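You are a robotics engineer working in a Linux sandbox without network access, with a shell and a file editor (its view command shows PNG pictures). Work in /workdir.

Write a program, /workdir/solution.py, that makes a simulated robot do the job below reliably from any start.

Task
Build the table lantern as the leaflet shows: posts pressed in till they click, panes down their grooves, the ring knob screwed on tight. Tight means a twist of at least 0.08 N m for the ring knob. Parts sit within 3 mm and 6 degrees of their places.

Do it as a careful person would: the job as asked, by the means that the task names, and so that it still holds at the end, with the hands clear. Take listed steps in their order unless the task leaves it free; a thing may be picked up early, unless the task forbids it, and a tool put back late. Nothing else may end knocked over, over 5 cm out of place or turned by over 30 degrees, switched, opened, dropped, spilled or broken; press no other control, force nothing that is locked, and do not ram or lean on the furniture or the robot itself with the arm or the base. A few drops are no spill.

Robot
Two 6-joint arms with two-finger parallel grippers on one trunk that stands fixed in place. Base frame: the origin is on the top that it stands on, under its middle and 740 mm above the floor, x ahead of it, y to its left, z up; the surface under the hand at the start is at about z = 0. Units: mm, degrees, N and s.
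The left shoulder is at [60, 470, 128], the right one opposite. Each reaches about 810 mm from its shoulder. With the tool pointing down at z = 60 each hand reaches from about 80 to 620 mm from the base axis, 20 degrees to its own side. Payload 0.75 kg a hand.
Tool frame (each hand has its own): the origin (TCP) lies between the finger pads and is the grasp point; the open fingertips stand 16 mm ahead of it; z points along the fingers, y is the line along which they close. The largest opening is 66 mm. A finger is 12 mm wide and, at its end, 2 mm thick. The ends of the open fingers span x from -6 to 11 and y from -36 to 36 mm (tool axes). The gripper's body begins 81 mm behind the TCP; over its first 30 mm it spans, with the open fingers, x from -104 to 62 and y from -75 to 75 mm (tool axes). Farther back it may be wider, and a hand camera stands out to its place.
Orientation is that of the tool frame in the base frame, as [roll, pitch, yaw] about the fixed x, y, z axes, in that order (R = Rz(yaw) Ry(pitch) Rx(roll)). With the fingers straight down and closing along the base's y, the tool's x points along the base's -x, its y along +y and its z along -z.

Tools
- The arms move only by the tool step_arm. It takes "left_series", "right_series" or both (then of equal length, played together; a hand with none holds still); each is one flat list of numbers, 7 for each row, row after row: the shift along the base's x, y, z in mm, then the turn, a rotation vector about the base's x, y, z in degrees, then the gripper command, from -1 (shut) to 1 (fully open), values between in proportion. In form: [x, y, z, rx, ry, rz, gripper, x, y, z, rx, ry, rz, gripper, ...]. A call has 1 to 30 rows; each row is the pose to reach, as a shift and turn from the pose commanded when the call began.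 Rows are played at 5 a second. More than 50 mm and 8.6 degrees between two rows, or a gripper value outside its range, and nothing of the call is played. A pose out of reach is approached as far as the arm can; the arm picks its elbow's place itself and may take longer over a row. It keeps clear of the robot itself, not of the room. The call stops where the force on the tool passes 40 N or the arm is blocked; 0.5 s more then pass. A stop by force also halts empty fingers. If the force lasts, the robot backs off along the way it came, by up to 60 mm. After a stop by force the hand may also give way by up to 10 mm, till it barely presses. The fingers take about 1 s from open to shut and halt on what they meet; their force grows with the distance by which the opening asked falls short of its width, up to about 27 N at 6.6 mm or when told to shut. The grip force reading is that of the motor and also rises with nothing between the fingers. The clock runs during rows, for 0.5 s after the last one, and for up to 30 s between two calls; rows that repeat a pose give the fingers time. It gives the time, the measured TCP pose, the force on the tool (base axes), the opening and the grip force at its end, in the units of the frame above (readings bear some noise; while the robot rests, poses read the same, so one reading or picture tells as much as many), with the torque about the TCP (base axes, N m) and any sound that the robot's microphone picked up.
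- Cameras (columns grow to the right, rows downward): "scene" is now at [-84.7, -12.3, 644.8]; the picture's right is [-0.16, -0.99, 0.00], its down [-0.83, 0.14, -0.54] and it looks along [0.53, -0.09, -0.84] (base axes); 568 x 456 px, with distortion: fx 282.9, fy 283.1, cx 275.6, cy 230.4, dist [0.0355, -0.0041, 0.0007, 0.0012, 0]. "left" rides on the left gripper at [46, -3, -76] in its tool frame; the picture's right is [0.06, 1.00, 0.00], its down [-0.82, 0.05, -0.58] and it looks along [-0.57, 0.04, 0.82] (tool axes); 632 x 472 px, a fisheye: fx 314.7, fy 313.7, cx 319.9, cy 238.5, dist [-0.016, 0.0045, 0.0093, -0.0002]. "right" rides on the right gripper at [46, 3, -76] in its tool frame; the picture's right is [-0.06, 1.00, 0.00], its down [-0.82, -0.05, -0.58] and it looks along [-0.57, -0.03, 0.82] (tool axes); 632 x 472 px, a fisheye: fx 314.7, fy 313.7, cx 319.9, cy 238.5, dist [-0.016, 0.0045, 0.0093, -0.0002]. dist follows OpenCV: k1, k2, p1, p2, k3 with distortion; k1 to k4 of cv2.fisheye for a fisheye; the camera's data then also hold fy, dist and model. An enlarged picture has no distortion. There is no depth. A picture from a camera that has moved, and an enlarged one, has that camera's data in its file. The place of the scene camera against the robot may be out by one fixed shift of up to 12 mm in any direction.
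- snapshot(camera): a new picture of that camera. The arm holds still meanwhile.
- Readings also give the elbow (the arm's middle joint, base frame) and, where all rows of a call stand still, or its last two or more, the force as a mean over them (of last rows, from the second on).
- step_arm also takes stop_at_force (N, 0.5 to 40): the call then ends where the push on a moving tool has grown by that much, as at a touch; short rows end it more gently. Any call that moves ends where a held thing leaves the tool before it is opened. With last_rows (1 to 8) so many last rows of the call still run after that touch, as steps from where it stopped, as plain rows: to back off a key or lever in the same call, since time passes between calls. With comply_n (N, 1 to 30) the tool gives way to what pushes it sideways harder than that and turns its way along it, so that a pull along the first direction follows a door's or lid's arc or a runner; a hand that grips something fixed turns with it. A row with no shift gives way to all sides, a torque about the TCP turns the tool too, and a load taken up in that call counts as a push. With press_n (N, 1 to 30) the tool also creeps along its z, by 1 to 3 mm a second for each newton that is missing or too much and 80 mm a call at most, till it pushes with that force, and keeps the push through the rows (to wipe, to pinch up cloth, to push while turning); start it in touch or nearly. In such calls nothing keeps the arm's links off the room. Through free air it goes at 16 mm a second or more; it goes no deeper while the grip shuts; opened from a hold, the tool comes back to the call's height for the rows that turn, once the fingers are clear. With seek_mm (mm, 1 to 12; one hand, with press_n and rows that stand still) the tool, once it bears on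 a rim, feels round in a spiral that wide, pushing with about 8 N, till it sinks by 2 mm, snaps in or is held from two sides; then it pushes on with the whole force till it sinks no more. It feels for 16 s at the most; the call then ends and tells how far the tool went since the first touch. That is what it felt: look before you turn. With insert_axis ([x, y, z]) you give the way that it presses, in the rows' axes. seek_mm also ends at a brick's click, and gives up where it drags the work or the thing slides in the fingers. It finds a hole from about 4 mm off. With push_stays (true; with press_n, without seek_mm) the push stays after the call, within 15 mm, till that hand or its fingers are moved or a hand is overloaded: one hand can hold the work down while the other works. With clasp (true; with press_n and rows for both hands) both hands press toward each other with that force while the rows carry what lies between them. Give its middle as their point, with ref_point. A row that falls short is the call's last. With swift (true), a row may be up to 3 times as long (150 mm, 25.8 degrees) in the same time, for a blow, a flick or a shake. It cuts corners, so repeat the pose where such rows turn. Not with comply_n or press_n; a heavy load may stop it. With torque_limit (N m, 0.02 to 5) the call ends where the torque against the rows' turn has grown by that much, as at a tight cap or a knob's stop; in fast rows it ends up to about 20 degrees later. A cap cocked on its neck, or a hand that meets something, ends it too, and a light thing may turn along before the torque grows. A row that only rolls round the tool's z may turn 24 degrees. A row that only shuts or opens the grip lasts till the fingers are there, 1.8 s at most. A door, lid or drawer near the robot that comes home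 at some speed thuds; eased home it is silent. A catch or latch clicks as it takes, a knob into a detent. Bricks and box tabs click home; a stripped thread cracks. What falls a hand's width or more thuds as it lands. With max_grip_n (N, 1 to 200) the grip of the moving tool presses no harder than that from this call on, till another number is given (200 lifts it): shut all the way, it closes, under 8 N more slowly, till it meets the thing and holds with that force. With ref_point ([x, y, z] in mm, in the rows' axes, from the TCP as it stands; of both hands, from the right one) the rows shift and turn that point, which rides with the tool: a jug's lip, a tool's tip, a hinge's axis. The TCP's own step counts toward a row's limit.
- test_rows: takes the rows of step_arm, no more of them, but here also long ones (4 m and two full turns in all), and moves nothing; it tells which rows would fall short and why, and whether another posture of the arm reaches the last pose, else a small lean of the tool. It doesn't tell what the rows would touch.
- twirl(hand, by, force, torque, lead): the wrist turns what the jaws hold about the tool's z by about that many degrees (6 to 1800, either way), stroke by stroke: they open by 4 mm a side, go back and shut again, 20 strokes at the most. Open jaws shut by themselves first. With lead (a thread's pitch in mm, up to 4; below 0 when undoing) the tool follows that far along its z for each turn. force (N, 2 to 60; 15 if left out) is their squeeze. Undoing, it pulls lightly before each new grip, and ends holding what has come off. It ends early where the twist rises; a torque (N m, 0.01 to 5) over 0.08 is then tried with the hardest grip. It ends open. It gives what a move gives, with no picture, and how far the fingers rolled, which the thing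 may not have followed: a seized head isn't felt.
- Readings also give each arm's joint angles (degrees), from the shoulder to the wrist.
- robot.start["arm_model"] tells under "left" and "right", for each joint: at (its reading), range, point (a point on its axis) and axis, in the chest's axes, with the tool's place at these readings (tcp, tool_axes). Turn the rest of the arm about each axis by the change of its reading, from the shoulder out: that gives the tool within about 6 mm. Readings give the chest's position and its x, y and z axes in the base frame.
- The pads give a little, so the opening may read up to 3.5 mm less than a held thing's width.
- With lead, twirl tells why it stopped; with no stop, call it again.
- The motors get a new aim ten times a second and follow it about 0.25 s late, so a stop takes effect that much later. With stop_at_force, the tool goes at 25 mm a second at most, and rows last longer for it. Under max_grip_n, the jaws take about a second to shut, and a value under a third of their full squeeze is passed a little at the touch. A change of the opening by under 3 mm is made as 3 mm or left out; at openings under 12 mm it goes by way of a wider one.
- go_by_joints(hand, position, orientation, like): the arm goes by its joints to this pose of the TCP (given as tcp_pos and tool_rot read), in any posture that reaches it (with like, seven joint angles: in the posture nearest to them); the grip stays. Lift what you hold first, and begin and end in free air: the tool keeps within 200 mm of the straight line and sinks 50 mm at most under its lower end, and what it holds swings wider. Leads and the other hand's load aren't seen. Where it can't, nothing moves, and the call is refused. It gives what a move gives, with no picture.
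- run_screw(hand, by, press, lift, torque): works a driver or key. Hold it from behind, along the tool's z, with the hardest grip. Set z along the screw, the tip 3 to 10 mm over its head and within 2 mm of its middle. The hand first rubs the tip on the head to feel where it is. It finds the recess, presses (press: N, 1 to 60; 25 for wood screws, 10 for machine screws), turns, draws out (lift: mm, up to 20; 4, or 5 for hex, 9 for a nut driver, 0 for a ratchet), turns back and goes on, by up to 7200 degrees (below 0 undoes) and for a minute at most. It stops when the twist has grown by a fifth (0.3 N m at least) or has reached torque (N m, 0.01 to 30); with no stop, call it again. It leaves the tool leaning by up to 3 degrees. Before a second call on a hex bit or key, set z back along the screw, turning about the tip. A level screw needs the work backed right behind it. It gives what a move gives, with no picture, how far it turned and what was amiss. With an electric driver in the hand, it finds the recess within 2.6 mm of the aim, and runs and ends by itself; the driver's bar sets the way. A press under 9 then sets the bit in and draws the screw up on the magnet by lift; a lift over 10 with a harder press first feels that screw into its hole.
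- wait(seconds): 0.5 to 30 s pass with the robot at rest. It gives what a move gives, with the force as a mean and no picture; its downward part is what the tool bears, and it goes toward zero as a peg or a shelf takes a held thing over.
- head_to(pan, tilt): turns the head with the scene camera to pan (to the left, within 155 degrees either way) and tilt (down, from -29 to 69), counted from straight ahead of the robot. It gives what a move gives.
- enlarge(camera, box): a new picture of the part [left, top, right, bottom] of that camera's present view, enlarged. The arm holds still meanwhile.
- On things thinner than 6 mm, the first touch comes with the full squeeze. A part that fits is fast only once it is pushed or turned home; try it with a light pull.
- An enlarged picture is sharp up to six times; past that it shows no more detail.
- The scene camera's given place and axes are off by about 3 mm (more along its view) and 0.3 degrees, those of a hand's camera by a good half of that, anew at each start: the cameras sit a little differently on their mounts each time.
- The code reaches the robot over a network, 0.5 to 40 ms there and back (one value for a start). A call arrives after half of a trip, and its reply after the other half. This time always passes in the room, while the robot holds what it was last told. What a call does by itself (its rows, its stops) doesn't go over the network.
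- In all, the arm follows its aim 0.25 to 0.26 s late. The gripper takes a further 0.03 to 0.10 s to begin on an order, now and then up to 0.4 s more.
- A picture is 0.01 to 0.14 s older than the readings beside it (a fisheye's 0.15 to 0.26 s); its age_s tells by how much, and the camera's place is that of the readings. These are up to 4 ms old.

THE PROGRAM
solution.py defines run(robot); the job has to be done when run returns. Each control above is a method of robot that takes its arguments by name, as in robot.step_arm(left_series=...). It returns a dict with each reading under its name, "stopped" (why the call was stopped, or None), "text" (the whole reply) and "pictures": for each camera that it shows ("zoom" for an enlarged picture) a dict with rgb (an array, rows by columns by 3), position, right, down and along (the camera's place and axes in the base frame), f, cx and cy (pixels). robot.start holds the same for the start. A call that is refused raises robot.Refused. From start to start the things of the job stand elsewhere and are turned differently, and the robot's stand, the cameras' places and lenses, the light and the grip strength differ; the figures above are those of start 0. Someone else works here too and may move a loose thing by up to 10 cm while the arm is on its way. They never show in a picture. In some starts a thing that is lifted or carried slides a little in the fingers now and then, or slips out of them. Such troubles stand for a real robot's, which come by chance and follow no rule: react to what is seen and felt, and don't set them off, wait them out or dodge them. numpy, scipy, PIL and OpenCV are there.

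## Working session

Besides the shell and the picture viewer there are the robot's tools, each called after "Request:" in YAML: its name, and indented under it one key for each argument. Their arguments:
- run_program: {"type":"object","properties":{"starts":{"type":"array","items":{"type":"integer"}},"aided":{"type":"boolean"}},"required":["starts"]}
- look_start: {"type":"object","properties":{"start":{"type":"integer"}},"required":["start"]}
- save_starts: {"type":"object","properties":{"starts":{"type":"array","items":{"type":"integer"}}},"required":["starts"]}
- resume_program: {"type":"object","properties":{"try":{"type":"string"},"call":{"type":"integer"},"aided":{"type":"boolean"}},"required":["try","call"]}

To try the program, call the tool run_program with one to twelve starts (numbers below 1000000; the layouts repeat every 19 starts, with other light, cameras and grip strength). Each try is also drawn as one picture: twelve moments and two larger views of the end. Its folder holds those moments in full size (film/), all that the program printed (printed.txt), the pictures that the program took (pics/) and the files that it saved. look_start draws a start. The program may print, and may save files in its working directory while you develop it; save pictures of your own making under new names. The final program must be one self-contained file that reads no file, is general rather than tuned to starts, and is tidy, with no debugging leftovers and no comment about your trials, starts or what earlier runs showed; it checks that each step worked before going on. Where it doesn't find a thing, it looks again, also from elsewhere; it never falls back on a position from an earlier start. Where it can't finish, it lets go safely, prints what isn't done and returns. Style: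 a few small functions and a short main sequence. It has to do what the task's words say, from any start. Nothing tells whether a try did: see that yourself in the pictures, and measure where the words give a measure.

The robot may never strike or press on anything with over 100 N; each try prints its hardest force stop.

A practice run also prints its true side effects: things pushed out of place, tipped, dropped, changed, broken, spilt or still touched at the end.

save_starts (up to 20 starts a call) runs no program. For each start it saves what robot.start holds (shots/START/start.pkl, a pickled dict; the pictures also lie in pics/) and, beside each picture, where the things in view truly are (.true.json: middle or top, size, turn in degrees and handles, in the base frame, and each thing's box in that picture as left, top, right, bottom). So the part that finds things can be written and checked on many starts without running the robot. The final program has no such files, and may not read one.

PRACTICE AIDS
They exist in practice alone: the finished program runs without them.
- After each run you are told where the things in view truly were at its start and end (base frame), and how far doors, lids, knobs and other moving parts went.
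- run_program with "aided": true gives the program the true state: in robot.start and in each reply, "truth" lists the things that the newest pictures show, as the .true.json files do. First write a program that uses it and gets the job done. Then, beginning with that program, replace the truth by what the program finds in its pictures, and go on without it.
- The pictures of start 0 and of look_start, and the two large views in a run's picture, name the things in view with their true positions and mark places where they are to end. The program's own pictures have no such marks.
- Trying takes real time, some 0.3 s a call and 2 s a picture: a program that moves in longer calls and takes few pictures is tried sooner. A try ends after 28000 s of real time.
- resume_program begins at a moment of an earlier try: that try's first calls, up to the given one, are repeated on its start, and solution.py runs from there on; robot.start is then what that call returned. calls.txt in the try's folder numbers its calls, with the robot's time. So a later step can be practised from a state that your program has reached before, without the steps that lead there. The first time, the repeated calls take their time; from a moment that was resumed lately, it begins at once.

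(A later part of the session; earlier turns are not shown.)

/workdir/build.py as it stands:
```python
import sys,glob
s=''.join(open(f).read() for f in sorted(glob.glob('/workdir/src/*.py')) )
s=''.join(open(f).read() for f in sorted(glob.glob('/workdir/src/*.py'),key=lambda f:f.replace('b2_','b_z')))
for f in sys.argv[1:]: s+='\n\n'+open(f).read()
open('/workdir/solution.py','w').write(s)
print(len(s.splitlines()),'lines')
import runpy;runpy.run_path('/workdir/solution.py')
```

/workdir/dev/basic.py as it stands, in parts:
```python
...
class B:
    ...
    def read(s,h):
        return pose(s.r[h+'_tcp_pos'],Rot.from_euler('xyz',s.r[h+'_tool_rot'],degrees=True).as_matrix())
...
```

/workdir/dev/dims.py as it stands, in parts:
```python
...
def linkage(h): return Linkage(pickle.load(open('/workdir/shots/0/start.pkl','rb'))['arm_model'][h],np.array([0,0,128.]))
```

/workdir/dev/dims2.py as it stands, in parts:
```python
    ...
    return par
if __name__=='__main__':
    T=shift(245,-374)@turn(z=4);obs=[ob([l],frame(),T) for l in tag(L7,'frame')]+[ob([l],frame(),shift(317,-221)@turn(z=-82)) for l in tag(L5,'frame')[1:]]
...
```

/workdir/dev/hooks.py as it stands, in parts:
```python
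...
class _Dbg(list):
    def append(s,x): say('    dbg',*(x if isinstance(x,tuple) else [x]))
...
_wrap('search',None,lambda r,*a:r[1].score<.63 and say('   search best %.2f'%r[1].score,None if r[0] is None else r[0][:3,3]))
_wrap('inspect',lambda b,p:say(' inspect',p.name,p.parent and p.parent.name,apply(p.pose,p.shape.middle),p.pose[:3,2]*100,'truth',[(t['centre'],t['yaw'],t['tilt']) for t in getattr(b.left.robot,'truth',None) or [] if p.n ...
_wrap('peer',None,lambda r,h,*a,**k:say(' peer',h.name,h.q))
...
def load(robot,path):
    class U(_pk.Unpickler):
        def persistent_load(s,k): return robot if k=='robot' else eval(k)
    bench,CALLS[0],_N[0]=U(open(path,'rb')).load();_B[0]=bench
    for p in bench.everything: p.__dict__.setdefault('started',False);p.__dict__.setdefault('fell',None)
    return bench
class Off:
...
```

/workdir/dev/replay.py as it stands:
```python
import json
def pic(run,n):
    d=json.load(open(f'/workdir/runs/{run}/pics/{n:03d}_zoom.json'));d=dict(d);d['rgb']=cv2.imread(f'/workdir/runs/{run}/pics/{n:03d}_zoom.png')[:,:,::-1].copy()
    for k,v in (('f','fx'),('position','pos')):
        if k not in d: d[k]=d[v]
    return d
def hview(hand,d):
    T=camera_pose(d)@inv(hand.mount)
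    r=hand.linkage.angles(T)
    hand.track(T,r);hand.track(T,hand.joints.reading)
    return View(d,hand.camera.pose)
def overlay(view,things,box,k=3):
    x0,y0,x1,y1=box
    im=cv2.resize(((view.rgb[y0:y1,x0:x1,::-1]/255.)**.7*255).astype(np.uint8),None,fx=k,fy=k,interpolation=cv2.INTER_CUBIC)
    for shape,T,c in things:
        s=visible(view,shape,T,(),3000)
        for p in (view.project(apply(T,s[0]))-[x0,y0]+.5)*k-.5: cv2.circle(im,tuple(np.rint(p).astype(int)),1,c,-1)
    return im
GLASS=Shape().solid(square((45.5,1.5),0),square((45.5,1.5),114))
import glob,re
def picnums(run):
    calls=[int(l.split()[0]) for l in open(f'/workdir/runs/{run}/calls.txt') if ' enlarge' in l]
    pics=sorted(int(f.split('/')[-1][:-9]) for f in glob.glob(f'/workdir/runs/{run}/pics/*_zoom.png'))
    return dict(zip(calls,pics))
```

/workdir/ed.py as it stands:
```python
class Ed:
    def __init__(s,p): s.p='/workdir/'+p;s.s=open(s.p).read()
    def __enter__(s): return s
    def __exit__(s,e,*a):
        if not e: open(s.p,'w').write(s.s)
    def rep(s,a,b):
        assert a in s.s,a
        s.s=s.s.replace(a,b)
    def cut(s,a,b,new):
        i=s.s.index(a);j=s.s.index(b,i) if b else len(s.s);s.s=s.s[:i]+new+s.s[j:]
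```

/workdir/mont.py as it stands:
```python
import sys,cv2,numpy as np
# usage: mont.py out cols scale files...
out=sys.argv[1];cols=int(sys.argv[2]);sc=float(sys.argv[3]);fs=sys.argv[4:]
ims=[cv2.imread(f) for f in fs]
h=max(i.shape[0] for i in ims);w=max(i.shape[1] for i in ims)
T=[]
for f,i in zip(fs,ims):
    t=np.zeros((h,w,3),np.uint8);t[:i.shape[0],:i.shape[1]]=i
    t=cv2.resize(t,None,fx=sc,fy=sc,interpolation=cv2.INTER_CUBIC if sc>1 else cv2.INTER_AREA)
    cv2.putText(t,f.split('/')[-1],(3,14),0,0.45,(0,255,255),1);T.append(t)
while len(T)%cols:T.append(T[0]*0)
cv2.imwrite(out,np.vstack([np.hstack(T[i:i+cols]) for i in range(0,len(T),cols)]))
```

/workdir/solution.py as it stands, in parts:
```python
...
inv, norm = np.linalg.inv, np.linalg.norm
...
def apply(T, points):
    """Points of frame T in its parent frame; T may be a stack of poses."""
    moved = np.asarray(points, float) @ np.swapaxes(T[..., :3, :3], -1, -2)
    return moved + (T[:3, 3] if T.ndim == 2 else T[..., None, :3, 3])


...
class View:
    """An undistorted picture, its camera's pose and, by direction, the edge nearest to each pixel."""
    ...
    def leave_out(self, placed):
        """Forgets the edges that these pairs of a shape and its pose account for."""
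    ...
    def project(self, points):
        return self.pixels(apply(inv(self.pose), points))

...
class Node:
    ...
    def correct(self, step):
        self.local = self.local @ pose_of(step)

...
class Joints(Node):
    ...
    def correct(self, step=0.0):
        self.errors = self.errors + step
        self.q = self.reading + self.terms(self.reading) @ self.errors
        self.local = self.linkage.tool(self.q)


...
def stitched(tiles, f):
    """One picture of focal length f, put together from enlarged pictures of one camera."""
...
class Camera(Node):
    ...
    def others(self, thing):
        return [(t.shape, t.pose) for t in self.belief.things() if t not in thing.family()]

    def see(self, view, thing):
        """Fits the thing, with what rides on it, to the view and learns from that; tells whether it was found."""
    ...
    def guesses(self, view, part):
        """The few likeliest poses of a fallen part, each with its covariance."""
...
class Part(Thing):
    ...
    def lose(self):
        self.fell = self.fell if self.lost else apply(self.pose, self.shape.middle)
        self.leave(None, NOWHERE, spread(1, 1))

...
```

```bash
cd /workdir; for s in 0 6 11 15; do echo "#### $s"; grep -E "DROP|inspect|held thing left.*c[0-9]+$|^ way [0-9]{2}|>pane [0-9]" runs/041_start$s/log.txt | sed 's/ sd\[.*\]//; s/  */ /g; s/ d\[.*chi/ chi/; s/the left arm was stopped in//; s/; the commanded.*one//' | awk '!/>(pane) / || p; /inspect /{p=1} /inspected/{p=0}' | tr -d '\n' | sed 's/ DROP/\nDROP/g; s/ inspect /\n  ?/g; s/ TROUBLE/\nSLIP/g; s/ inspected//g' | cut -c1-260 ; echo; done; python3 mont.py /tmp/m.png 2 0.9 runs/041_start0/scene9.jpg runs/041_start6/scene9.jpg runs/041_start11/scene9.jpg runs/041_start15/scene8.jpg
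```

```text
#### 0

SLIP  row 17 (left hand): the held thing left the tool c49
DROP at row 7 of 31 [424.5 280.2 199.6]
  ?pane pane board [431.5 294.7 64. ] [ 0.1 3.1 100. ] truth [([436.0, 306.0, 27.0], -2.0, 90)] [125 c249] left>pane 0.11/0.18 n569 chi7 NO False [431.5 294.7 64. ] [ 0.1 3.1 100. ] c250 t487 r727
  ?pane None [426.9 236.8 69. ] [92.2 37.9 -7.5] truth [([423.0, 244.0, 64.0], -2.0, 4), ([422.0, 199.0, 64.0], -2.0, 2)] [126 c261] left>pane 0.25/0.23 n708 chi18 NO [127 c264] right>pane 0.20/0.23 n688 chi5 NO False [426.9 236.8 69. ] [92.2 37.9 -7.5] c265 t
  ?pane None [ 574. -194. 1.5] [ 13.9 -99. 0. ] truth [] [128 c272] right>pane 0.10/0.14 n588 chi14 NO False [ 574. -194. 1.5] [ 13.9 -99. 0. ] c273 t582 r884
  ?pane None [598. 498. 1.5] [ 0. -100. 0.] truth [] [129 c281] left>pane 0.12/0.20 n593 chi13 NO False [598. 498. 1.5] [ 0. -100. 0.] c282 t630 r967
DROP at row 12 of 19 [345.9 55.7 271.6]
  ?pane None [474. 14. 1.5] [ 13.9 -99. 0. ] truth [([467.0, 15.0, 2.0], -176.0, 90)] [139 c317] left>pane 0.85 n649 chi5 True [471.5 10.2 1.5] [ 6. -99.8 -0. ] c317 t701 r1075
DROP at row 20 of 26 [366.2 44.7 246.5]
  ?pane base [342.8 21.7 81.1] [ -0.2 -0. 100. ] truth [] [149 c343] left>pane 0.25/0.25 n605 chi8 NO [150 c346] right>pane 0.26/0.25 n623 chi19 NO False [342.8 21.7 81.1] [ -0.2 -0. 100. ] c347 t759 r1132
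  ?pane None [443.6 -5. 34. ] [ 6.2 99.8 -1.5] truth [([467.0, 1.0, 2.0], -178.0, 90)] [151 c358] right>pane 0.16/0.21 n524 chi6 NO [152 c361] left>pane 0.23/0.23 n606 chi8 NO False [443.6 -5. 34. ] [ 6.2 99.8 -1.5] c362 t809 r1208
  ?pane None [415. 84.7 71.5] [-45.8 -83.7 30. ] truth [] [153 c364] left>pane 0.17/0.18 n627 chi22 NO False [415. 84.7 71.5] [-45.8 -83.7 30. ] c368 t830 r1225
  ?pane None [423.1 -2.2 57. ] [ 31.3 90.5 -28.9] truth [] [154 c373] left>pane 0.11/0.00 n520 chi12 NO False [423.1 -2.2 57. ] [ 31.3 90.5 -28.9] c374 t850 r1241
  ?pane None [ 478. -558. 1.5] [13.9 99. 0. ] truth [] [155 c381] right>pane 0.09/0.05 n659 chi20 NO False [ 478. -558. 1.5] [13.9 99. 0. ] c382 t893 r1308
  ?pane None [461.5 99.7 19.5] [-100. -1.1 -1.2] truth [([456.0, 100.0, 19.0], 92.0, 90)] [156 c393] right>pane 0.65/0.65 n664 chi1 True [462.2 97.4 17.9] [-100. -3.1 -0.2] c393 t946 r1388
DROP at row 4 of 12 [362.3 82.2 247.1]
  ?pane base [335.2 91.9 81.1] [ -0.2 -0. 100. ] truth [] [166 c420] left>pane 0.26/0.26 n717 chi3 NO [167 c423] right>pane 0.33/0.41 n447 chi2 NO False [335.2 91.9 81.1] [ -0.2 -0. 100. ] c424 t1003 r1443
  ?pane None [422.4 -2.4 58.3] [ 29.8 91.6 -26.8] truth [] False [422.4 -2.4 58.3] [ 29.8 91.6 -26.8] c439 t1054 r1511
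  ?pane None [482. 82. 1.5] [99.9 -3.5 0. ] truth [([455.0, 99.0, 19.0], 92.0, 89), ([463.0, 73.0, 18.0], -102.0, 91)] [168 c441] left>pane 0.36/0.35 n492 chi16 NO [169 c444] right>pane 0.29/0.32 n457 chi14 NO False [482. 82. 1.5] [99.9 -3.5 0. ] c445 t1077 r1
  ?pane None [474.6 -3.9 6.7] [-3.2 99.5 9.2] truth [([467.0, 0.0, 2.0], -178.0, 90)] [170 c447] right>pane 0.63/0.63 n593 chi2 True [472.6 -3.7 4.3] [ -1.6 100. 0.1] c447 t1082 r1532

#### 6

SLIP  row 22 (left hand): the held thing left the tool c38
DROP at row 9 of 20 [455. 296.7 329.6]
  ?pane None [582. 354. 1.5] [ 0. -100. 0.] truth [([576.0, 350.0, 2.0], -179.0, 90)] [119 c245] left>pane 0.87 n620 chi2 True [582.5 350.3 1.5] [ 1.7 -100. 0. ] c245 t439 r712
DROP at row 3 of 24 [390.9 335.8 161.1]
  ?pane pane board [419.3 330.5 63.9] [ 0.1 3.1 100. ] truth [] [129 c274] left>pane 0.11/0.11 n587 chi8 NO [130 c277] right>pane 0.24/0.25 n535 chi20 NO False [419.3 330.5 63.9] [ 0.1 3.1 100. ] c278 t490 r783
  ?pane None [409.5 427.2 24.8] [ 3. 94.9 -31.2] truth [([407.0, 428.0, 18.0], -2.0, 108)] [131 c292] left>pane 0.85 n616 chi1 True [413.7 429. 20.8] [ 2.9 95. -31. ] c292 t524 r851
DROP at row 6 of 19 [422. 217.2 221.1]
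  ?pane None [489.8 218.1 65.7] [ 63.5 -5.3 -77.1] truth [] False [489.8 218.1 65.7] [ 63.5 -5.3 -77.1] c343 t640 r1039
  ?pane None [525.5 199.2 60.3] [ 29.9 -11.9 94.7] truth [] [141 c348] right>pane 0.32/0.32 n605 chi13 NO False [525.5 199.2 60.3] [ 29.9 -11.9 94.7] c349 t661 r1056
  ?pane None [ 562. -490. 1.5] [ 0. -100. 0.] truth [] [142 c351] right>pane 0.11/0.13 n631 chi3 NO False [ 562. -490. 1.5] [ 0. -100. 0.] c352 t670 r1062
DROP at row 11 of 19 [355. 107.6 253.7]
  ?pane base [336.4 94.2 81. ] [ 0.1 -0.2 100. ] truth [] [152 c386] left>pane 0.22/0.24 n551 chi24 NO False [336.4 94.2 81. ] [ 0.1 -0.2 100. ] c390 t764 r1189
  ?pane None [322.8 168.2 60.4] [-67.7 73.6 -0.9] truth [([356.0, 151.0, 44.0], -137.0, 90), ([327.0, 173.0, 45.0], -137.0, 90)] [153 c404] left>pane 0.64/0.64 n612 chi9 True [330.8 173.8 46.7] [-67.7 73.6 1. ] c404 t799 r1256

#### 11

DROP at row 13 of 21 [388.3 218.7 275.3]
  ?pane None [578. 550. 1.5] [ 7. 99.8 0. ] truth [] [102 c236] left>pane 0.19/0.19 n596 chi28 NO False [578. 550. 1.5] [ 7. 99.8 0. ] c237 t510 r792
DROP at row 15 of 25 [376.4 197.2 296.6]
  ?pane None [404.8 130.9 14.6] [-15.9 98.7 0. ] truth [([425.0, 152.0, 2.0], 8.0, 90), ([406.0, 133.0, 16.0], 9.0, 90)] [112 c278] left>pane 0.84 n700 chi0 True [404.6 131.9 14. ] [-16. 98.7 0.3] c278 t578 r904
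DROP at row 13 of 21 [373.3 97. 286.1]
  ?pane None [442. 142. 1.5] [99.9 3.5 0. ] truth [([424.0, 152.0, 2.0], 8.0, 90), ([404.0, 133.0, 16.0], 7.0, 90), ([420.0, 143.0, 16.0], -89.0, 103)] [122 c319] left>pane 0.34/0.77 n699 chi16 True [420.5 140.6 16.4] [ 97.7 1.1 -21.2] c319 t649 r1016
DROP at row 10 of 21 [353.3 126.3 248.5]
  ?pane None [422.9 148.6 19.2] [-97.7 -2.9 21. ] truth [([424.0, 152.0, 2.0], 8.0, 90), ([407.0, 137.0, 15.0], 8.0, 90), ([423.0, 151.0, 15.0], -88.0, 103), ([414.0, 133.0, 21.0], -70.0, 78)] [132 c360] left>pane 0.62/0.62 n665 chi0 True [423. 149.6 17.1] [-9

#### 15

DROP at row 5 of 25 [423.5 361.9 207.6]
  ?pane pane board [426.5 395.1 63.9] [ -0.1 3.1 100. ] truth [] [139 c269] left>pane 0.16/0.19 n567 chi22 NO False [426.5 395.1 63.9] [ -0.1 3.1 100. ] c270 t481 r744
  ?pane None [460.8 437.9 28.8] [ -0.3 94.6 -32.3] truth [([474.0, 444.0, 19.0], 0.0, 109)] [140 c284] left>pane 0.86 n612 chi4 True [468.4 443.6 22.6] [ -0.3 94.8 -31.9] c284 t515 r820
DROP at row 19 of 22 [267.1 22.1 229.9]
  ?pane base [272.2 18.9 81. ] [ 0.1 -0. 100. ] truth [] [150 c313] left>pane 0.16/0.17 n506 chi12 NO [151 c316] right>pane 0.24/0.23 n720 chi19 NO False [272.2 18.9 81. ] [ 0.1 -0. 100. ] c317 t572 r888
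  ?pane None [341.8 55.6 69. ] [-85.2 -52.4 0.4] truth [([347.0, 57.0, 67.0], 121.0, 90)] [152 c331] left>pane 0.76 n530 chi0 True [344.9 55.7 66.9] [-85. -52.7 -0.3] c331 t608 r965
DROP at row 9 of 25 [500. 251. 337.8]
  ?pane None [536.7 248.3 47.9] [-56.3 -0.2 -82.7] truth [([543.0, 248.0, 48.0], -90.0, 34)] [162 c372] left>pane 0.83 n581 chi0 True [536.7 248.2 49.6] [-55.9 -0.2 -82.9] c372 t675 r1068
DROP at row 9 of 12 [288.8 120.5 225.7]
  ?pane base [290.1 117.2 81. ] [ 0.1 -0. 100. ] truth [([294.0, 118.0, 81.0], -11.0, 0)] [172 c401] left>pane 0.68/0.68 n716 chi1 True [290.3 116.5 81. ] [ -0. -0.3 100. ] c401 t711 r1110
```

View /tmp/m.png

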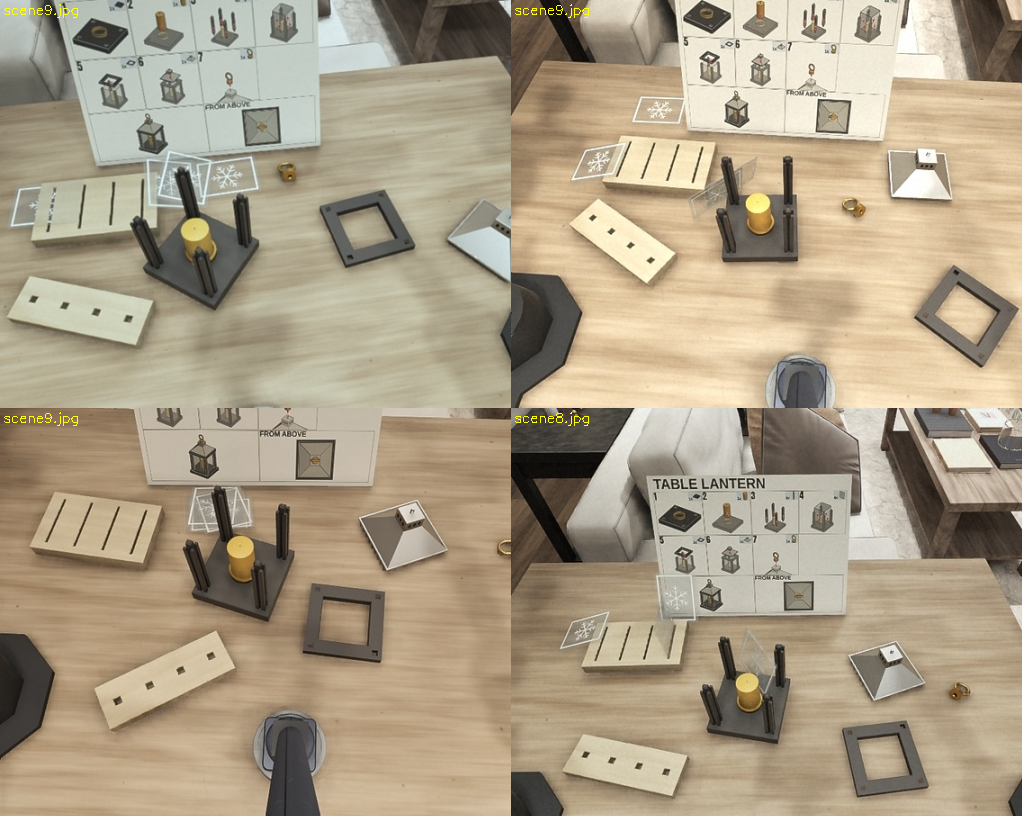

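```bash
cd /workdir; for s in 0 15 6; do echo "## $s"; awk '/^== base/{p=1} /^== 1 /{p=0} p' runs/041_start$s/log.txt | grep -v -E "dbg|scene>(leaf|post b|pane b|roof|top|bees|candle|ring)" | sed 's/ sd\[.*\]//; s/  */ /g' | cut -c1-170 | head -32; done
```

```text
## 0
== base c27 t73 r183
 site [280. 50. 0. 0. 0. 49.8] from [308.6 -36.7 -0. 0. -0. 44.8] c27 t73 r202
 [014 c29] right>base 0.09/0.21 n654 d[ 3.1 4.2 7.3 0.5 -0.8 -0.7] chi7 NO
 TROUBLE the base is not where it was expected c29
 FREE [] c29 t90 r215
 [016 c39] scene>base 0.05/0.21 n452 d[ 0.2 -0.5 -0.1 -0. -0. -0.2] chi1 NO
 [017 c39] scene>base 0.83 n431 d[ 0.6 -0.8 -1.5 0.3 0. -9.5] chi13
 found base[350 14 0] post b[238 236 0] pane b[425 220 0] roof[ 258 -427 0] top fr[ 317 -222 0] candle[ 157 -288 0] ring k[ 440 -113 14]
== base c39 t96 r234
 site [280. 50. 0. 0. 0. 49.5] from [350.5 14.1 -0. 0. 0. 44.5] c39 t96 r247
 [024 c41] left>base 0.87 n697 d[ 1.1 0.6 1.5 0.6 -0.2 -0.6] chi4
 [025 c44] left>base 0.88 n579 d[ 0.9 -1.1 1.8 0.1 -0.2 0.1] chi11
 grabbed gap 48.6 hold err [ 0.6 0. 0.7 -0. 0.2 -0. ] grip 26.9
 !! step_arm stopped in row 17 (left hand): the held thing left the tool; the commanded pose is now the measured one []
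 TROUBLE the left arm was stopped in row 17 (left hand): the held thing left the tool; the commanded pose is now the measured one c49
 FREE [] c50 t130 r269
 [027 c62] scene>base 0.85 n466 d[ 17.2 -20.1 -0.7 0.1 0.1 -5.4] chi26
 found base[308 42 0] post b[235 235 0] pane b[422 219 0] roof[ 255 -428 0] top fr[ 314 -223 0] candle[ 154 -289 0] ring k[ 437 -115 14]
== base c62 t138 r283
 site [290. 50. 0. 0. 0. 58.7] from [307.7 42.1 0. 0. 0. 43.7] c62 t138 r292
 [034 c64] left>base 0.89 n723 d[ 1.3 -0.2 0.6 0.2 -0.3 -0.2] chi1
 [035 c67] left>base 0.85 n555 d[ 1.1 0.6 -0.1 0.2 -0.2 0.1] chi4
 grabbed gap 48.6 hold err [ 0.2 0. 1.6 -0. -0.1 0. ] grip 27.2
 [036 c75] left>base 0.85 n641 d[ 2.8 -5.9 0.1 0.2 -0.2 -6.7] chi3
 [037 c77] scene>base 0.80 n790 d[ 0.2 -0.5 -0.4 0.1 0. 0. ] chi1
 site [298. 52.2 0. 0. 0. 51.8] from [298. 52.2 0. 0. 0. 51.8] c77 t174 r329
## 15
== base c30 t73 r182
 site [260. 60. 0. 0. 0. 64.8] from [355.2 50.2 0. 0. -0. 69.8] c30 t73 r201
 [014 c32] left>base 0.10/0.19 n644 d[ -5.2 10.7 -11.3 1. -1. 0. ] chi27 NO
 TROUBLE the base is not where it was expected c32
 FREE [] c32 t90 r212
 [016 c45] scene>base 0.02/0.20 n423 d[-0.2 -0.1 -0.1 -0. 0. 0. ] chi0 NO
 [017 c45] scene>base 0.82 n423 d[-1.1 1. -0.9 0.1 0.2 18.9] chi13
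 found base[372 138 0] post b[165 276 0] pane b[427 318 0] roof[ 360 -207 0] top fr[ 175 -172 0] candle[ 426 -353 0] ring k[ 294 -331 14]
== base c45 t96 r232
 site [260. 60. 0. 0. 0. 71.7] from [372.2 137.7 -0. -0. 0. 66.7] c45 t96 r244
 [024 c47] left>base 0.88 n676 d[-0.5 0.9 0.5 -0.2 -0.3 0.7] chi1
 [025 c50] left>base 0.85 n602 d[ 0. 0.4 -0.2 -0.2 -0.2 0. ] chi1
 grabbed gap 48.6 hold err [ 1.2 -0. 1.5 -0. 0.6 0. ] grip 32.5
 [026 c59] left>base 0.85 n643 d[ 6.8 -6.5 0. -0. -0.3 7.2] chi4
 [027 c61] scene>base 0.90 n855 d[-0.2 -1.5 -0.5 0.1 0.1 -0.2] chi3
 site [278. 68. 0. 0. 0. 79.4] from [278. 68. 0. 0. 0. 79.4] c61 t138 r286
## 6
== base c30 t70 r183
 site [250. 70. 0. 0. 0. -19.8] from [306.2 105.1 -0. 0. 0. 15.2] c30 t70 r201
 [014 c32] left>base 0.89 n720 d[ 0.5 1. 1.5 -0. 0.4 -0.2] chi1
 [015 c35] left>base 0.88 n596 d[ 0.3 -0. -0.1 -0. 0.3 0.1] chi1
 grabbed gap 48.6 hold err [ 0.9 -0. -1.4 -0. -0.2 0. ] grip 21.2
 !! step_arm stopped in row 22 (left hand): the held thing left the tool; the commanded pose is now the measured one []
 TROUBLE the left arm was stopped in row 22 (left hand): the held thing left the tool; the commanded pose is now the measured one c38
 FREE [] c39 t96 r225
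 [017 c53] scene>base 0.47/0.83 n417 d[24.6 29.4 0.7 0.1 0.2 23.2] chi13
 found base[284 89 0] post b[242 333 0] pane b[416 303 0] roof[ 431 -211 0] top fr[ 148 -264 0] candle[435 14 0] ring k[331 -94 14]
== base c53 t103 r242
 site [284.3 89. 0. 0. 0. 4.5] from [284.3 89. 0. -0. 0. 4.5] c53 t103 r250
```

```bash
cd /workdir; ls -t dev | head -20 | tr '\n' ' '; for f in x6 x7 x8 x9; do echo "### $f"; sed -n '/^def run/,$p' dev/$f.py | grep -v -E "^def run|robot=Counted|  try:|import glob|except Exc|b=load" | cut -c1-250 | head -24; done
```

```text
stat.py torture.py hooks.py x11.py x12.py x10.py x9.py x8.py x7.py replay.py site.py srch.py pano.py x6.py x5.py an3.py x4.py x3.py an2b.py an2.py ### x6
    for h in b.hands:
        h.find_aim();h.swing([h.q+[0,-15,0,0,0,0],rest_posture(h)],hold=3)
    d=b.scene.data;H,W=d['rgb'].shape[:2];tiles=[]
    for i,j in itertools.product(range(3),range(3)):
        box=np.clip([i*W//3-6,j*H//3-6,(i+1)*W//3+6,(j+1)*H//3+6],0,[W,H,W,H]).tolist()
        tiles.append(robot.enlarge(camera='scene',box=box)['pictures']['zoom'])
    print(tiles[0]['rgb'].shape,tiles[0]['f'],robot.start['head pan, tilt'] if 'head pan, tilt' in robot.start else list(robot.start))
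    _pk.dump((robot.start,tiles,[h.reply for h in b.hands]),open('tiles.pkl','wb'));dump()
### x7
    part.shape=PANE.shape
    above=seat.pose@place@shift(z=125)
    travel(hand, hand.angles(above @ inv(part.local)) - 3 * SHOULDER)
    peer(hand.other, apply(above, [0, 0, 10]), yaw_of(above) + np.array(either(45, 135, 15)))
    confirm(b,[hand,hand.other],seat,part)
    for relax in (0,1,0,1,0,1):
        hand.line(seat.pose @ place @ shift(z=140) @ inv(part.local), 5)
        line_up(hand,part,seat,place,5)
        if relax: hand.relax()
        for k in range(4):
            hand.note(robot.wait(seconds=0.7));say('  relax',relax,offset(part,seat,place),(hand.joints.reading*100).round()%100,(hand.aim-hand.aim_for(hand.joints.reading,0))*100)
    confirm(b,[hand,hand.other],seat,part)
    for dy in (0,1.5,-1.5,2.5,-2.5,3.5,-3.5):
        hand.line(seat.pose @ place @ shift(z=135) @ inv(part.local), 5)
        line_up(hand,part,seat,place@shift(y=dy),4);hand.relax()
        say(' dy',dy,offset(part,seat,place));enter(hand,part,seat,place@shift(y=dy));say(' ->',offset(part,seat,place))
    hand.line(seat.pose @ place @ shift(z=150) @ inv(part.local), 5)
    park(hand.other)
    save(b,'x_c%d'%CALLS[0])
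### x8
    T=shift(400,480,4)@turn(z=90)@turn(x=-25)
    travel(hand,hand.angles(shift(z=30)@T@inv(part.local)));hand.settle(shift(z=30)@T@inv(part.local),PAD);hand.line(T@inv(part.local),4,free=False)
    hand.grip(66);part.lose();hand.line(hand.pose@shift(z=-70),10)
    peer(hand,np.array([345,480,0]),distance=260)
    view=hand.camera.view(np.array([*itertools.product((220,480),(350,600),(0,))]))
    say(hand.camera.discover(view,part),twist_of(part.pose),apply(part.pose,[0,0,57]),tr(robot,'pane'))
    hand.camera.look(part)
    save(b,'x_c%d'%CALLS[0])
### x9
    view=hand.camera.view(np.array([*itertools.product((220,480),(350,600),(0,))]))
    say(hand.camera.discover(view,part),twist_of(part.pose),apply(part.pose,[0,0,57]),tr(robot,'pane'))
    hand.camera.look(part)
    for trial in range(2):
        # corner frames: z up (pane y), x toward the centre
        C=[shift(z=57)@turn(x=-90)@turn(z=a)@shift(45.5*s,57)@turn(z=-90-45*s) for a in (0,180) for s in (1,-1)]
        poses=np.array([part.pose@c@shift(24,0,-1.5)@turn(z=y)@turn(y=180)@shift(-(8.6 if y else -1.3),0,-15.7) for c in C for y in (0,180)])
        cost=effort(hand,poses[None]);cost=cost+1e3*(clearance(hand,hand.angles(shift(z=10)@poses),hand_balls(66),[part])<3);say(cost)
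        i=np.argmin(cost+100*(np.arange(8)%2!=trial));T=poses[i];hold=inv(part.pose)@T
        hand.opening=66;travel(hand,hand.angles(shift(z=50)@T));hand.camera.look(part)
        T=part.pose@hold;hand.line(shift(z=8)@T);hand.settle(shift(z=8)@T,PAD);hand.camera.look(part);T=part.pose@hold
        hand.line(shift(z=-2)@T,3,free=False,hold=3);say('down',twist_of(inv(T)@hand.pose),_ft(hand));snap(robot,f'a{trial}')
        for k in range(2): hand.grip(0);say('gap',hand.gap,hand.reply['left_grip_force'])
        snap(robot,f'b{trial}')
        if hand.gap>10:
            for z in (10,25,50,80):
                hand.line(shift(z=z)@T,3);say('gap',hand.gap,_ft(hand));snap(robot,f'c{trial}_{z}')
            hand.line(T,3,free=False)
        hand.grip(66);hand.line(shift(z=60)@hand.pose)
        peer(hand,np.array([345,480,0]),distance=260)
        view=hand.camera.view(np.array([*itertools.product((220,480),(350,600),(0,))]))
        say(hand.camera.discover(view,part),apply(part.pose,[0,0,57]),tr(robot,'pane'))
```

```bash
cd /workdir; for f in x10 x12; do echo "### $f"; sed -n '/^def scoop_test/,$p;/^def tip/,$p' dev/$f.py | uniq | cut -c1-250 | head -34; done; cut -c1-150 runs/037_start1/log.txt | grep -v "^  \[" | head -30;  cut -c1-150 runs/038_start1/log.txt | grep -v "^  \[" | head -14
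```

```text
### x10
def scoop_test(robot,b,part):
    hand=b.left;board=b.pane_board;L=91;gap=40
    F=max([board.pose@turn(z=a)@shift(-100) for a in (0,180)],key=lambda T:T[1,3])
    F=F@shift(y=apply(inv(F)@part.pose,[0,0,57])[1])
    def tool(r,th,al,s,dz=0): return F@shift(z=dz)@turn(y=th)@shift(-r)@turn(y=-th-al)@turn(z=-90*s)@turn(y=180)@shift(-3.65,s*gap/2,-15.7)
    cost=[effort(hand,np.array([[tool(L+20,0,10,s)],[tool(L-20,45,45,s)]]))[0] for s in (1,-1)];say(cost);s=(1,-1)[np.argmin(cost)]
    hand.opening=gap
    for name,al0,N in (('v1',48,22),('v2',10,18)):
        travel(hand,hand.angles(tool(L+24,0,al0,s,40)));hand.camera.look(part)
        hand.line(tool(L+24,0,al0,s),5,free=False);tip=(3.65,-s*gap/2,15.7)
        lean=hand.lean(N,tip);hand.bias=hand.bias+lean;hand.play([hand.aim+lean]*3);snap(robot,name+'a')
        hand.line(tool(L-8,0,al0,s),3,free=False,hold=3);say(apply(inv(F)@hand.pose,tip));snap(robot,name+'b')
        hand.bias=hand.bias-lean
        if name=='v1':
            hand.play([hand.aim-lean]*2);hand.line(tool(L-10,12,al0,s),3,free=False);say(apply(inv(F)@hand.pose,tip));snap(robot,name+'c')
            hand.line(tool(L-20,30,al0,s),3,free=False);say(apply(inv(F)@hand.pose,tip));snap(robot,name+'d')
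            hand.line(tool(L-10,12,al0,s),3,free=False);hand.line(tool(L+10,0,al0,s,1),3,free=False);hand.line(tool(L+24,0,al0,s,40))
            hand.camera.look(board,part);F=max([board.pose@turn(z=a)@shift(-100) for a in (0,180)],key=lambda T:T[1,3]);F=F@shift(y=apply(inv(F)@part.pose,[0,0,57])[1])
        else:
            hand.line(tool(L-12,12,al0,s),3,free=False);say(apply(inv(F)@hand.pose,tip));snap(robot,name+'c')
            hand.line(tool(L-16,25,45,s),3,free=False);say(apply(inv(F)@hand.pose,tip));snap(robot,name+'d')
            hand.line(tool(L-30,45,45,s),3,free=False);say(apply(inv(F)@hand.pose,tip));snap(robot,name+'e')
### x12
True [302.8 477.3   1.5  69.6  68.8  68.9] [359.8 476.8   1.5] [([364.0, 476.0, 2.0], 89.0, 90)]
[(0, 91, 1), (0, 91, -1), (180, 91, 1), (180, 91, -1)] [2.1 inf inf 2.1]
  thumb [-95.2  -1.2   1.3] top [-29.4  -1.3   3.5]
sa [([364.0, 476.0, 2.0], 89.0, 90)] ([-0.2, -0.6, 0.8], [0.01, 0.05, 0.04]) 65.9 0.0
  thumb [-95.2   0.9  -1.5] top [-29.4   0.7   0.8]
sb [([364.0, 476.0, 1.0], 89.0, 90)] ([2.0, -1.3, 22.2], [0.7, 0.07, -0.02]) 65.9 0.1
  thumb [-90.9   1.3  -1.7] top [-30.7   0.9   0.8]
sc [([364.0, 476.0, 1.0], 89.0, 90)] ([2.7, 1.3, 26.3], [0.46, 0.03, 0.06]) 60.2 16.7
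19.65
  thumb [-90.3   1.5   1.3] top [-34.6   1.5   1.4]
sd2 [([364.0, 476.0, 1.0], 89.0, 90)] ([0.6, -1.2, 8.4], [0.02, -0.04, -0.03]) 55.7 2.3
[(90, 114, 1), (90, 114, -1), (270, 114, 1), (270, 114, -1)] [inf inf 2.2 2.2]
  thumb [-117.7    0.5    0.6] top [-51.8   0.4   2.6]
la [([364.0, 479.0, 2.0], 89.0, 90)] ([0.2, -0.7, 1.0], [0.04, 0.01, 0.01]) 65.9 0.0
  thumb [-118.2    0.6   -0.3] top [-52.4   0.5   1.7]
lb [([363.0, 479.0, 1.0], 89.0, 90)] ([4.2, -1.0, 20.5], [-0.08, -0.74, 0.03]) 65.9 0.2
  thumb [-115.2    0.7   -0.3] top [-56.2   0.6   1.6]
lc [([360.0, 479.0, 1.0], 89.0, 90)] ([1.7, 0.3, 24.8], [-0.11, -0.91, 0.02]) 59.0 12.7
20.4
  thumb [-112.7    0.7    2.1] top [-57.    0.6   1.8]
ld2 [([359.0, 479.0, 1.0], 89.0, 90)] ([1.1, -0.5, 16.2], [-0.08, -0.56, -0.02]) 55.7 1.8
[-89.6   0.3   0.8]
a0 [([330.0, 399.0, 2.0], 83.0, 90), ([310.0, 255.0, 13.0], -97.0, 0)] ([2.2, 2.7, -1.1], [0.0, 0.04, -0.01]) 30.2
[-79.7   0.7  33.3]
a20 [([330.0, 392.0, 18.0], 83.0, 90), ([310.0, 251.0, 13.0], -97.0, 0)] ([1.1, 4.1, -0.3], [0.04, -0.05, -0.03]) 30.4
[-54.1   0.8  59.5]
a40 [([331.0, 395.0, 2.0], 82.0, 90), ([309.0, 249.0, 13.0], -98.0, 0)] ([0.8, 0.5, -1.0], [-0.01, -0.07, -0.01]) 29.9
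[-25.8   0.6  75.5]
a60 [([331.0, 395.0, 2.0], 82.0, 90), ([309.0, 249.0, 13.0], -98.0, 0)] ([0.0, 0.7, -1.1], [0.01, -0.03, 0.0]) 29.9
[ 3.4  0.1 84.1]
a80 [([331.0, 395.0, 2.0], 82.0, 90), ([309.0, 249.0, 13.0], -98.0, 0)] ([-1.6, 1.0, -0.4], [0.05, -0.01, -0.03]) 29.9
[20.8 -0.6 85.9]
a92 [([331.0, 395.0, 2.0], 82.0, 90), ([309.0, 249.0, 13.0], -98.0, 0)] ([-1.6, 1.1, -0.3], [-0.08, -0.02, -0.06]) 29.9
[38.4  0.5 82.6]
a104 [([331.0, 395.0, 2.0], 82.0, 90), ([309.0, 249.0, 13.0], -98.0, 0)] ([-1.1, 0.7, -0.4], [0.0, 0.04, -0.02]) 29.9
```

```bash
cd /workdir; cat > dev/drops.py <<'EOF'
# offline: the scene views after each practice drop
exec(open('/workdir/solution.py').read())
CASES=[('041_start0',[(436,306,27),(467,15,2),(456,100,19),(463,73,18)]),('041_start6',[(576,350,2),(407,428,18),(356,151,44),(327,173,45)]),
('041_start11',[(424,152,2),(406,133,16),(420,143,16),(414,133,21)]),('041_start15',[(474,444,19),(347,57,67),(543,248,48)]),
('040_start3',[(252,-103,20),(350,138,8),(223,253,8)]),('040_start12',[(523,-236,24),(391,104,18)])]
def cases():
    for run_,truths in CASES:
        log=open(f'runs/{run_}/log.txt').read();cs=[int(c) for c in re.findall(r'dropped for practice c(\d+)',log)]
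        for c,t in zip(cs,truths): yield run_,c,np.array(t,float)
    yield '028_start9',155,np.array([329,46,33.])
def case(run_,c):
    P=picnums(run_);b=load(Off(int(run_.split('start')[1])),f'runs/{run_}/state_free_c{c}.pkl')
    part=[h.load for h in b.hands if h.load][0];part.lose()
    for h in b.hands: h.joints.reading=np.array([5*h.linkage.signs[0],-35,75,0,110,0.]);h.joints.correct()
    calls=[int(l.split()[0]) for l in open(f'runs/{run_}/calls.txt') if ' enlarge' in l and 'scene' in l and int(l.split()[0])>c]
    run12=[k for k in calls[:12] if k-calls[0]==calls.index(k)]
    return b,part,View(stitched([pic(run_,P[k]) for k in run12],850),b.scene.pose)
if __name__=='__main__':
    say=lambda *a:None
    sel=list(map(int,_sys.argv[1:]))
    for i,(run_,c,t) in enumerate(cases()):
        if i not in sel: continue
        b,part,view=case(run_,c)
        for p in b.parts[1:4]: b.scene.see(view,p)
        t0=_time.time();G=b.scene.guesses(view,part)
        print(i,run_,part.name,'fell',part.fell,'true',t,[int(norm(apply(T,part.shape.middle)-t)) for T,_ in G],'%.0fs'%(_time.time()-t0),flush=True)
EOF
head -30 runs/041_start0/calls.txt | tail -4; python3 build.py dev/hooks.py dev/replay.py;  export OMP_NUM_THREADS=1 OPENBLAS_NUM_THREADS=1; cat > /tmp/show.py <<'EOF'
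__name__='x';exec(open('/workdir/dev/drops.py').read());say=lambda *a:None
C=list(cases());ims=[]
for i in map(int,_sys.argv[1:]):
    run_,c,t=C[i];b,part,view=case(run_,c);view.leave_out(b.scene.others(part))
    u,v=view.project(t[None])[0].astype(int);im=((view.rgb[:,:,::-1]/255.)**.7*255).astype(np.uint8).copy();e=im.copy()//2
    for p in np.rint(view.edges[:-1]).astype(int): e[min(p[1],len(e)-1),min(p[0],e.shape[1]-1)]=(0,255,255)
    ims.append(np.vstack([cv2.resize(x[v-100:v+100,u-110:u+110],None,fx=1.5,fy=1.5) for x in (im,e)]))
cv2.imwrite('/tmp/m.png',np.hstack(ims))
EOF
python3 /tmp/show.py 0 2 6 8
```

```text
27 73.0 s step_arm
28 89.6 s step_arm
29 89.7 s enlarge
30 95.7 s step_arm
1902 linesTraceback (most recent call last):
  File "/tmp/show.py", line 4, in <module>
    run_,c,t=C[i];b,part,view=case(run_,c);view.leave_out(b.scene.others(part))
                              ~~~~^^^^^^^^
  File "<string>", line 17, in case
  File "<string>", line 649, in stitched
    return _wrapreduction(a, np.minimum, 'min', axis, None, out,
                          keepdims=keepdims, initial=initial, where=where)
    return ufunc.reduce(obj, axis, dtype, out, **passkwargs)
           ~~~~~~~~~~~~^^^^^^^^^^^^^^^^^^^^^^^^^^^^^^^^^^^^^
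ValueError: zero-size array to reduction operation minimum which has no identity
```

View /tmp/m.png

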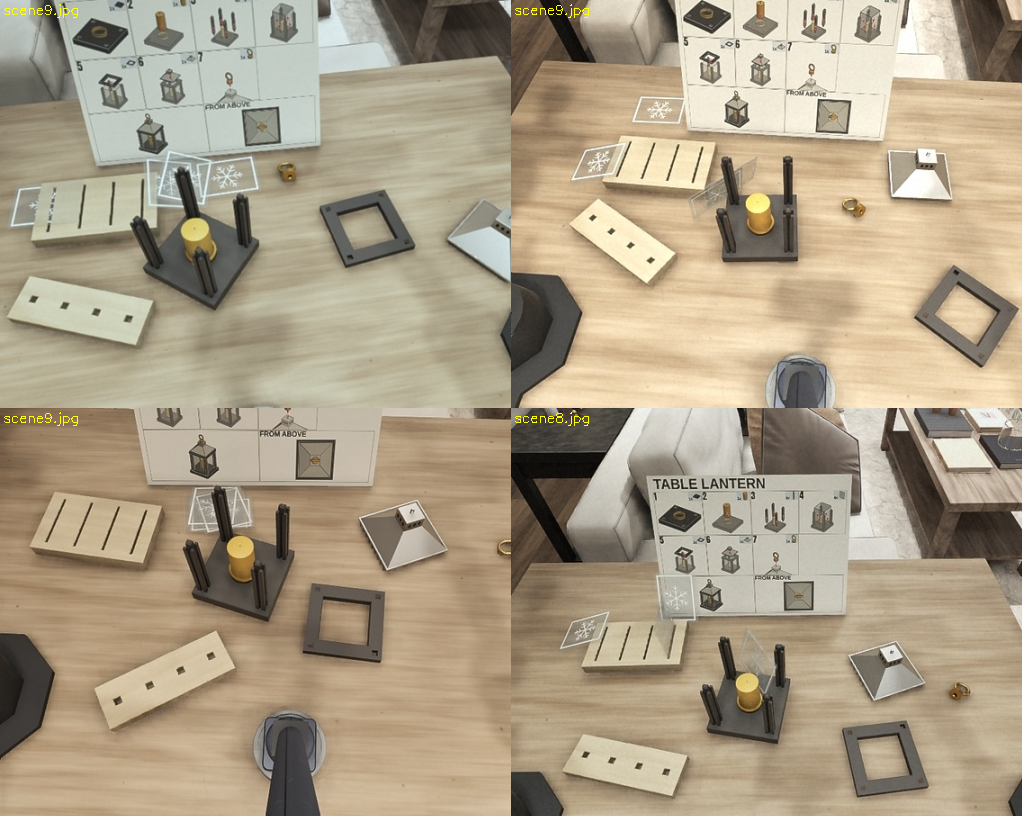

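```bash
cd /workdir; python3 - <<'EOF'
import sys;sys.path.insert(0,'/workdir')
from ed import Ed
with Ed('dev/drops.py') as e:
    e.rep(" and 'scene' in l","");e.rep("run12=[k for k in calls[:12] if k-calls[0]==calls.index(k)]","run12=[k for k in calls[:16] if k-calls[0]==calls.index(k)]")
EOF
export OMP_NUM_THREADS=1 OPENBLAS_NUM_THREADS=1; python3 /tmp/show.py 0 2 6 8 && cp /tmp/m.png /tmp/m3.png
```

```text
(no output)
```

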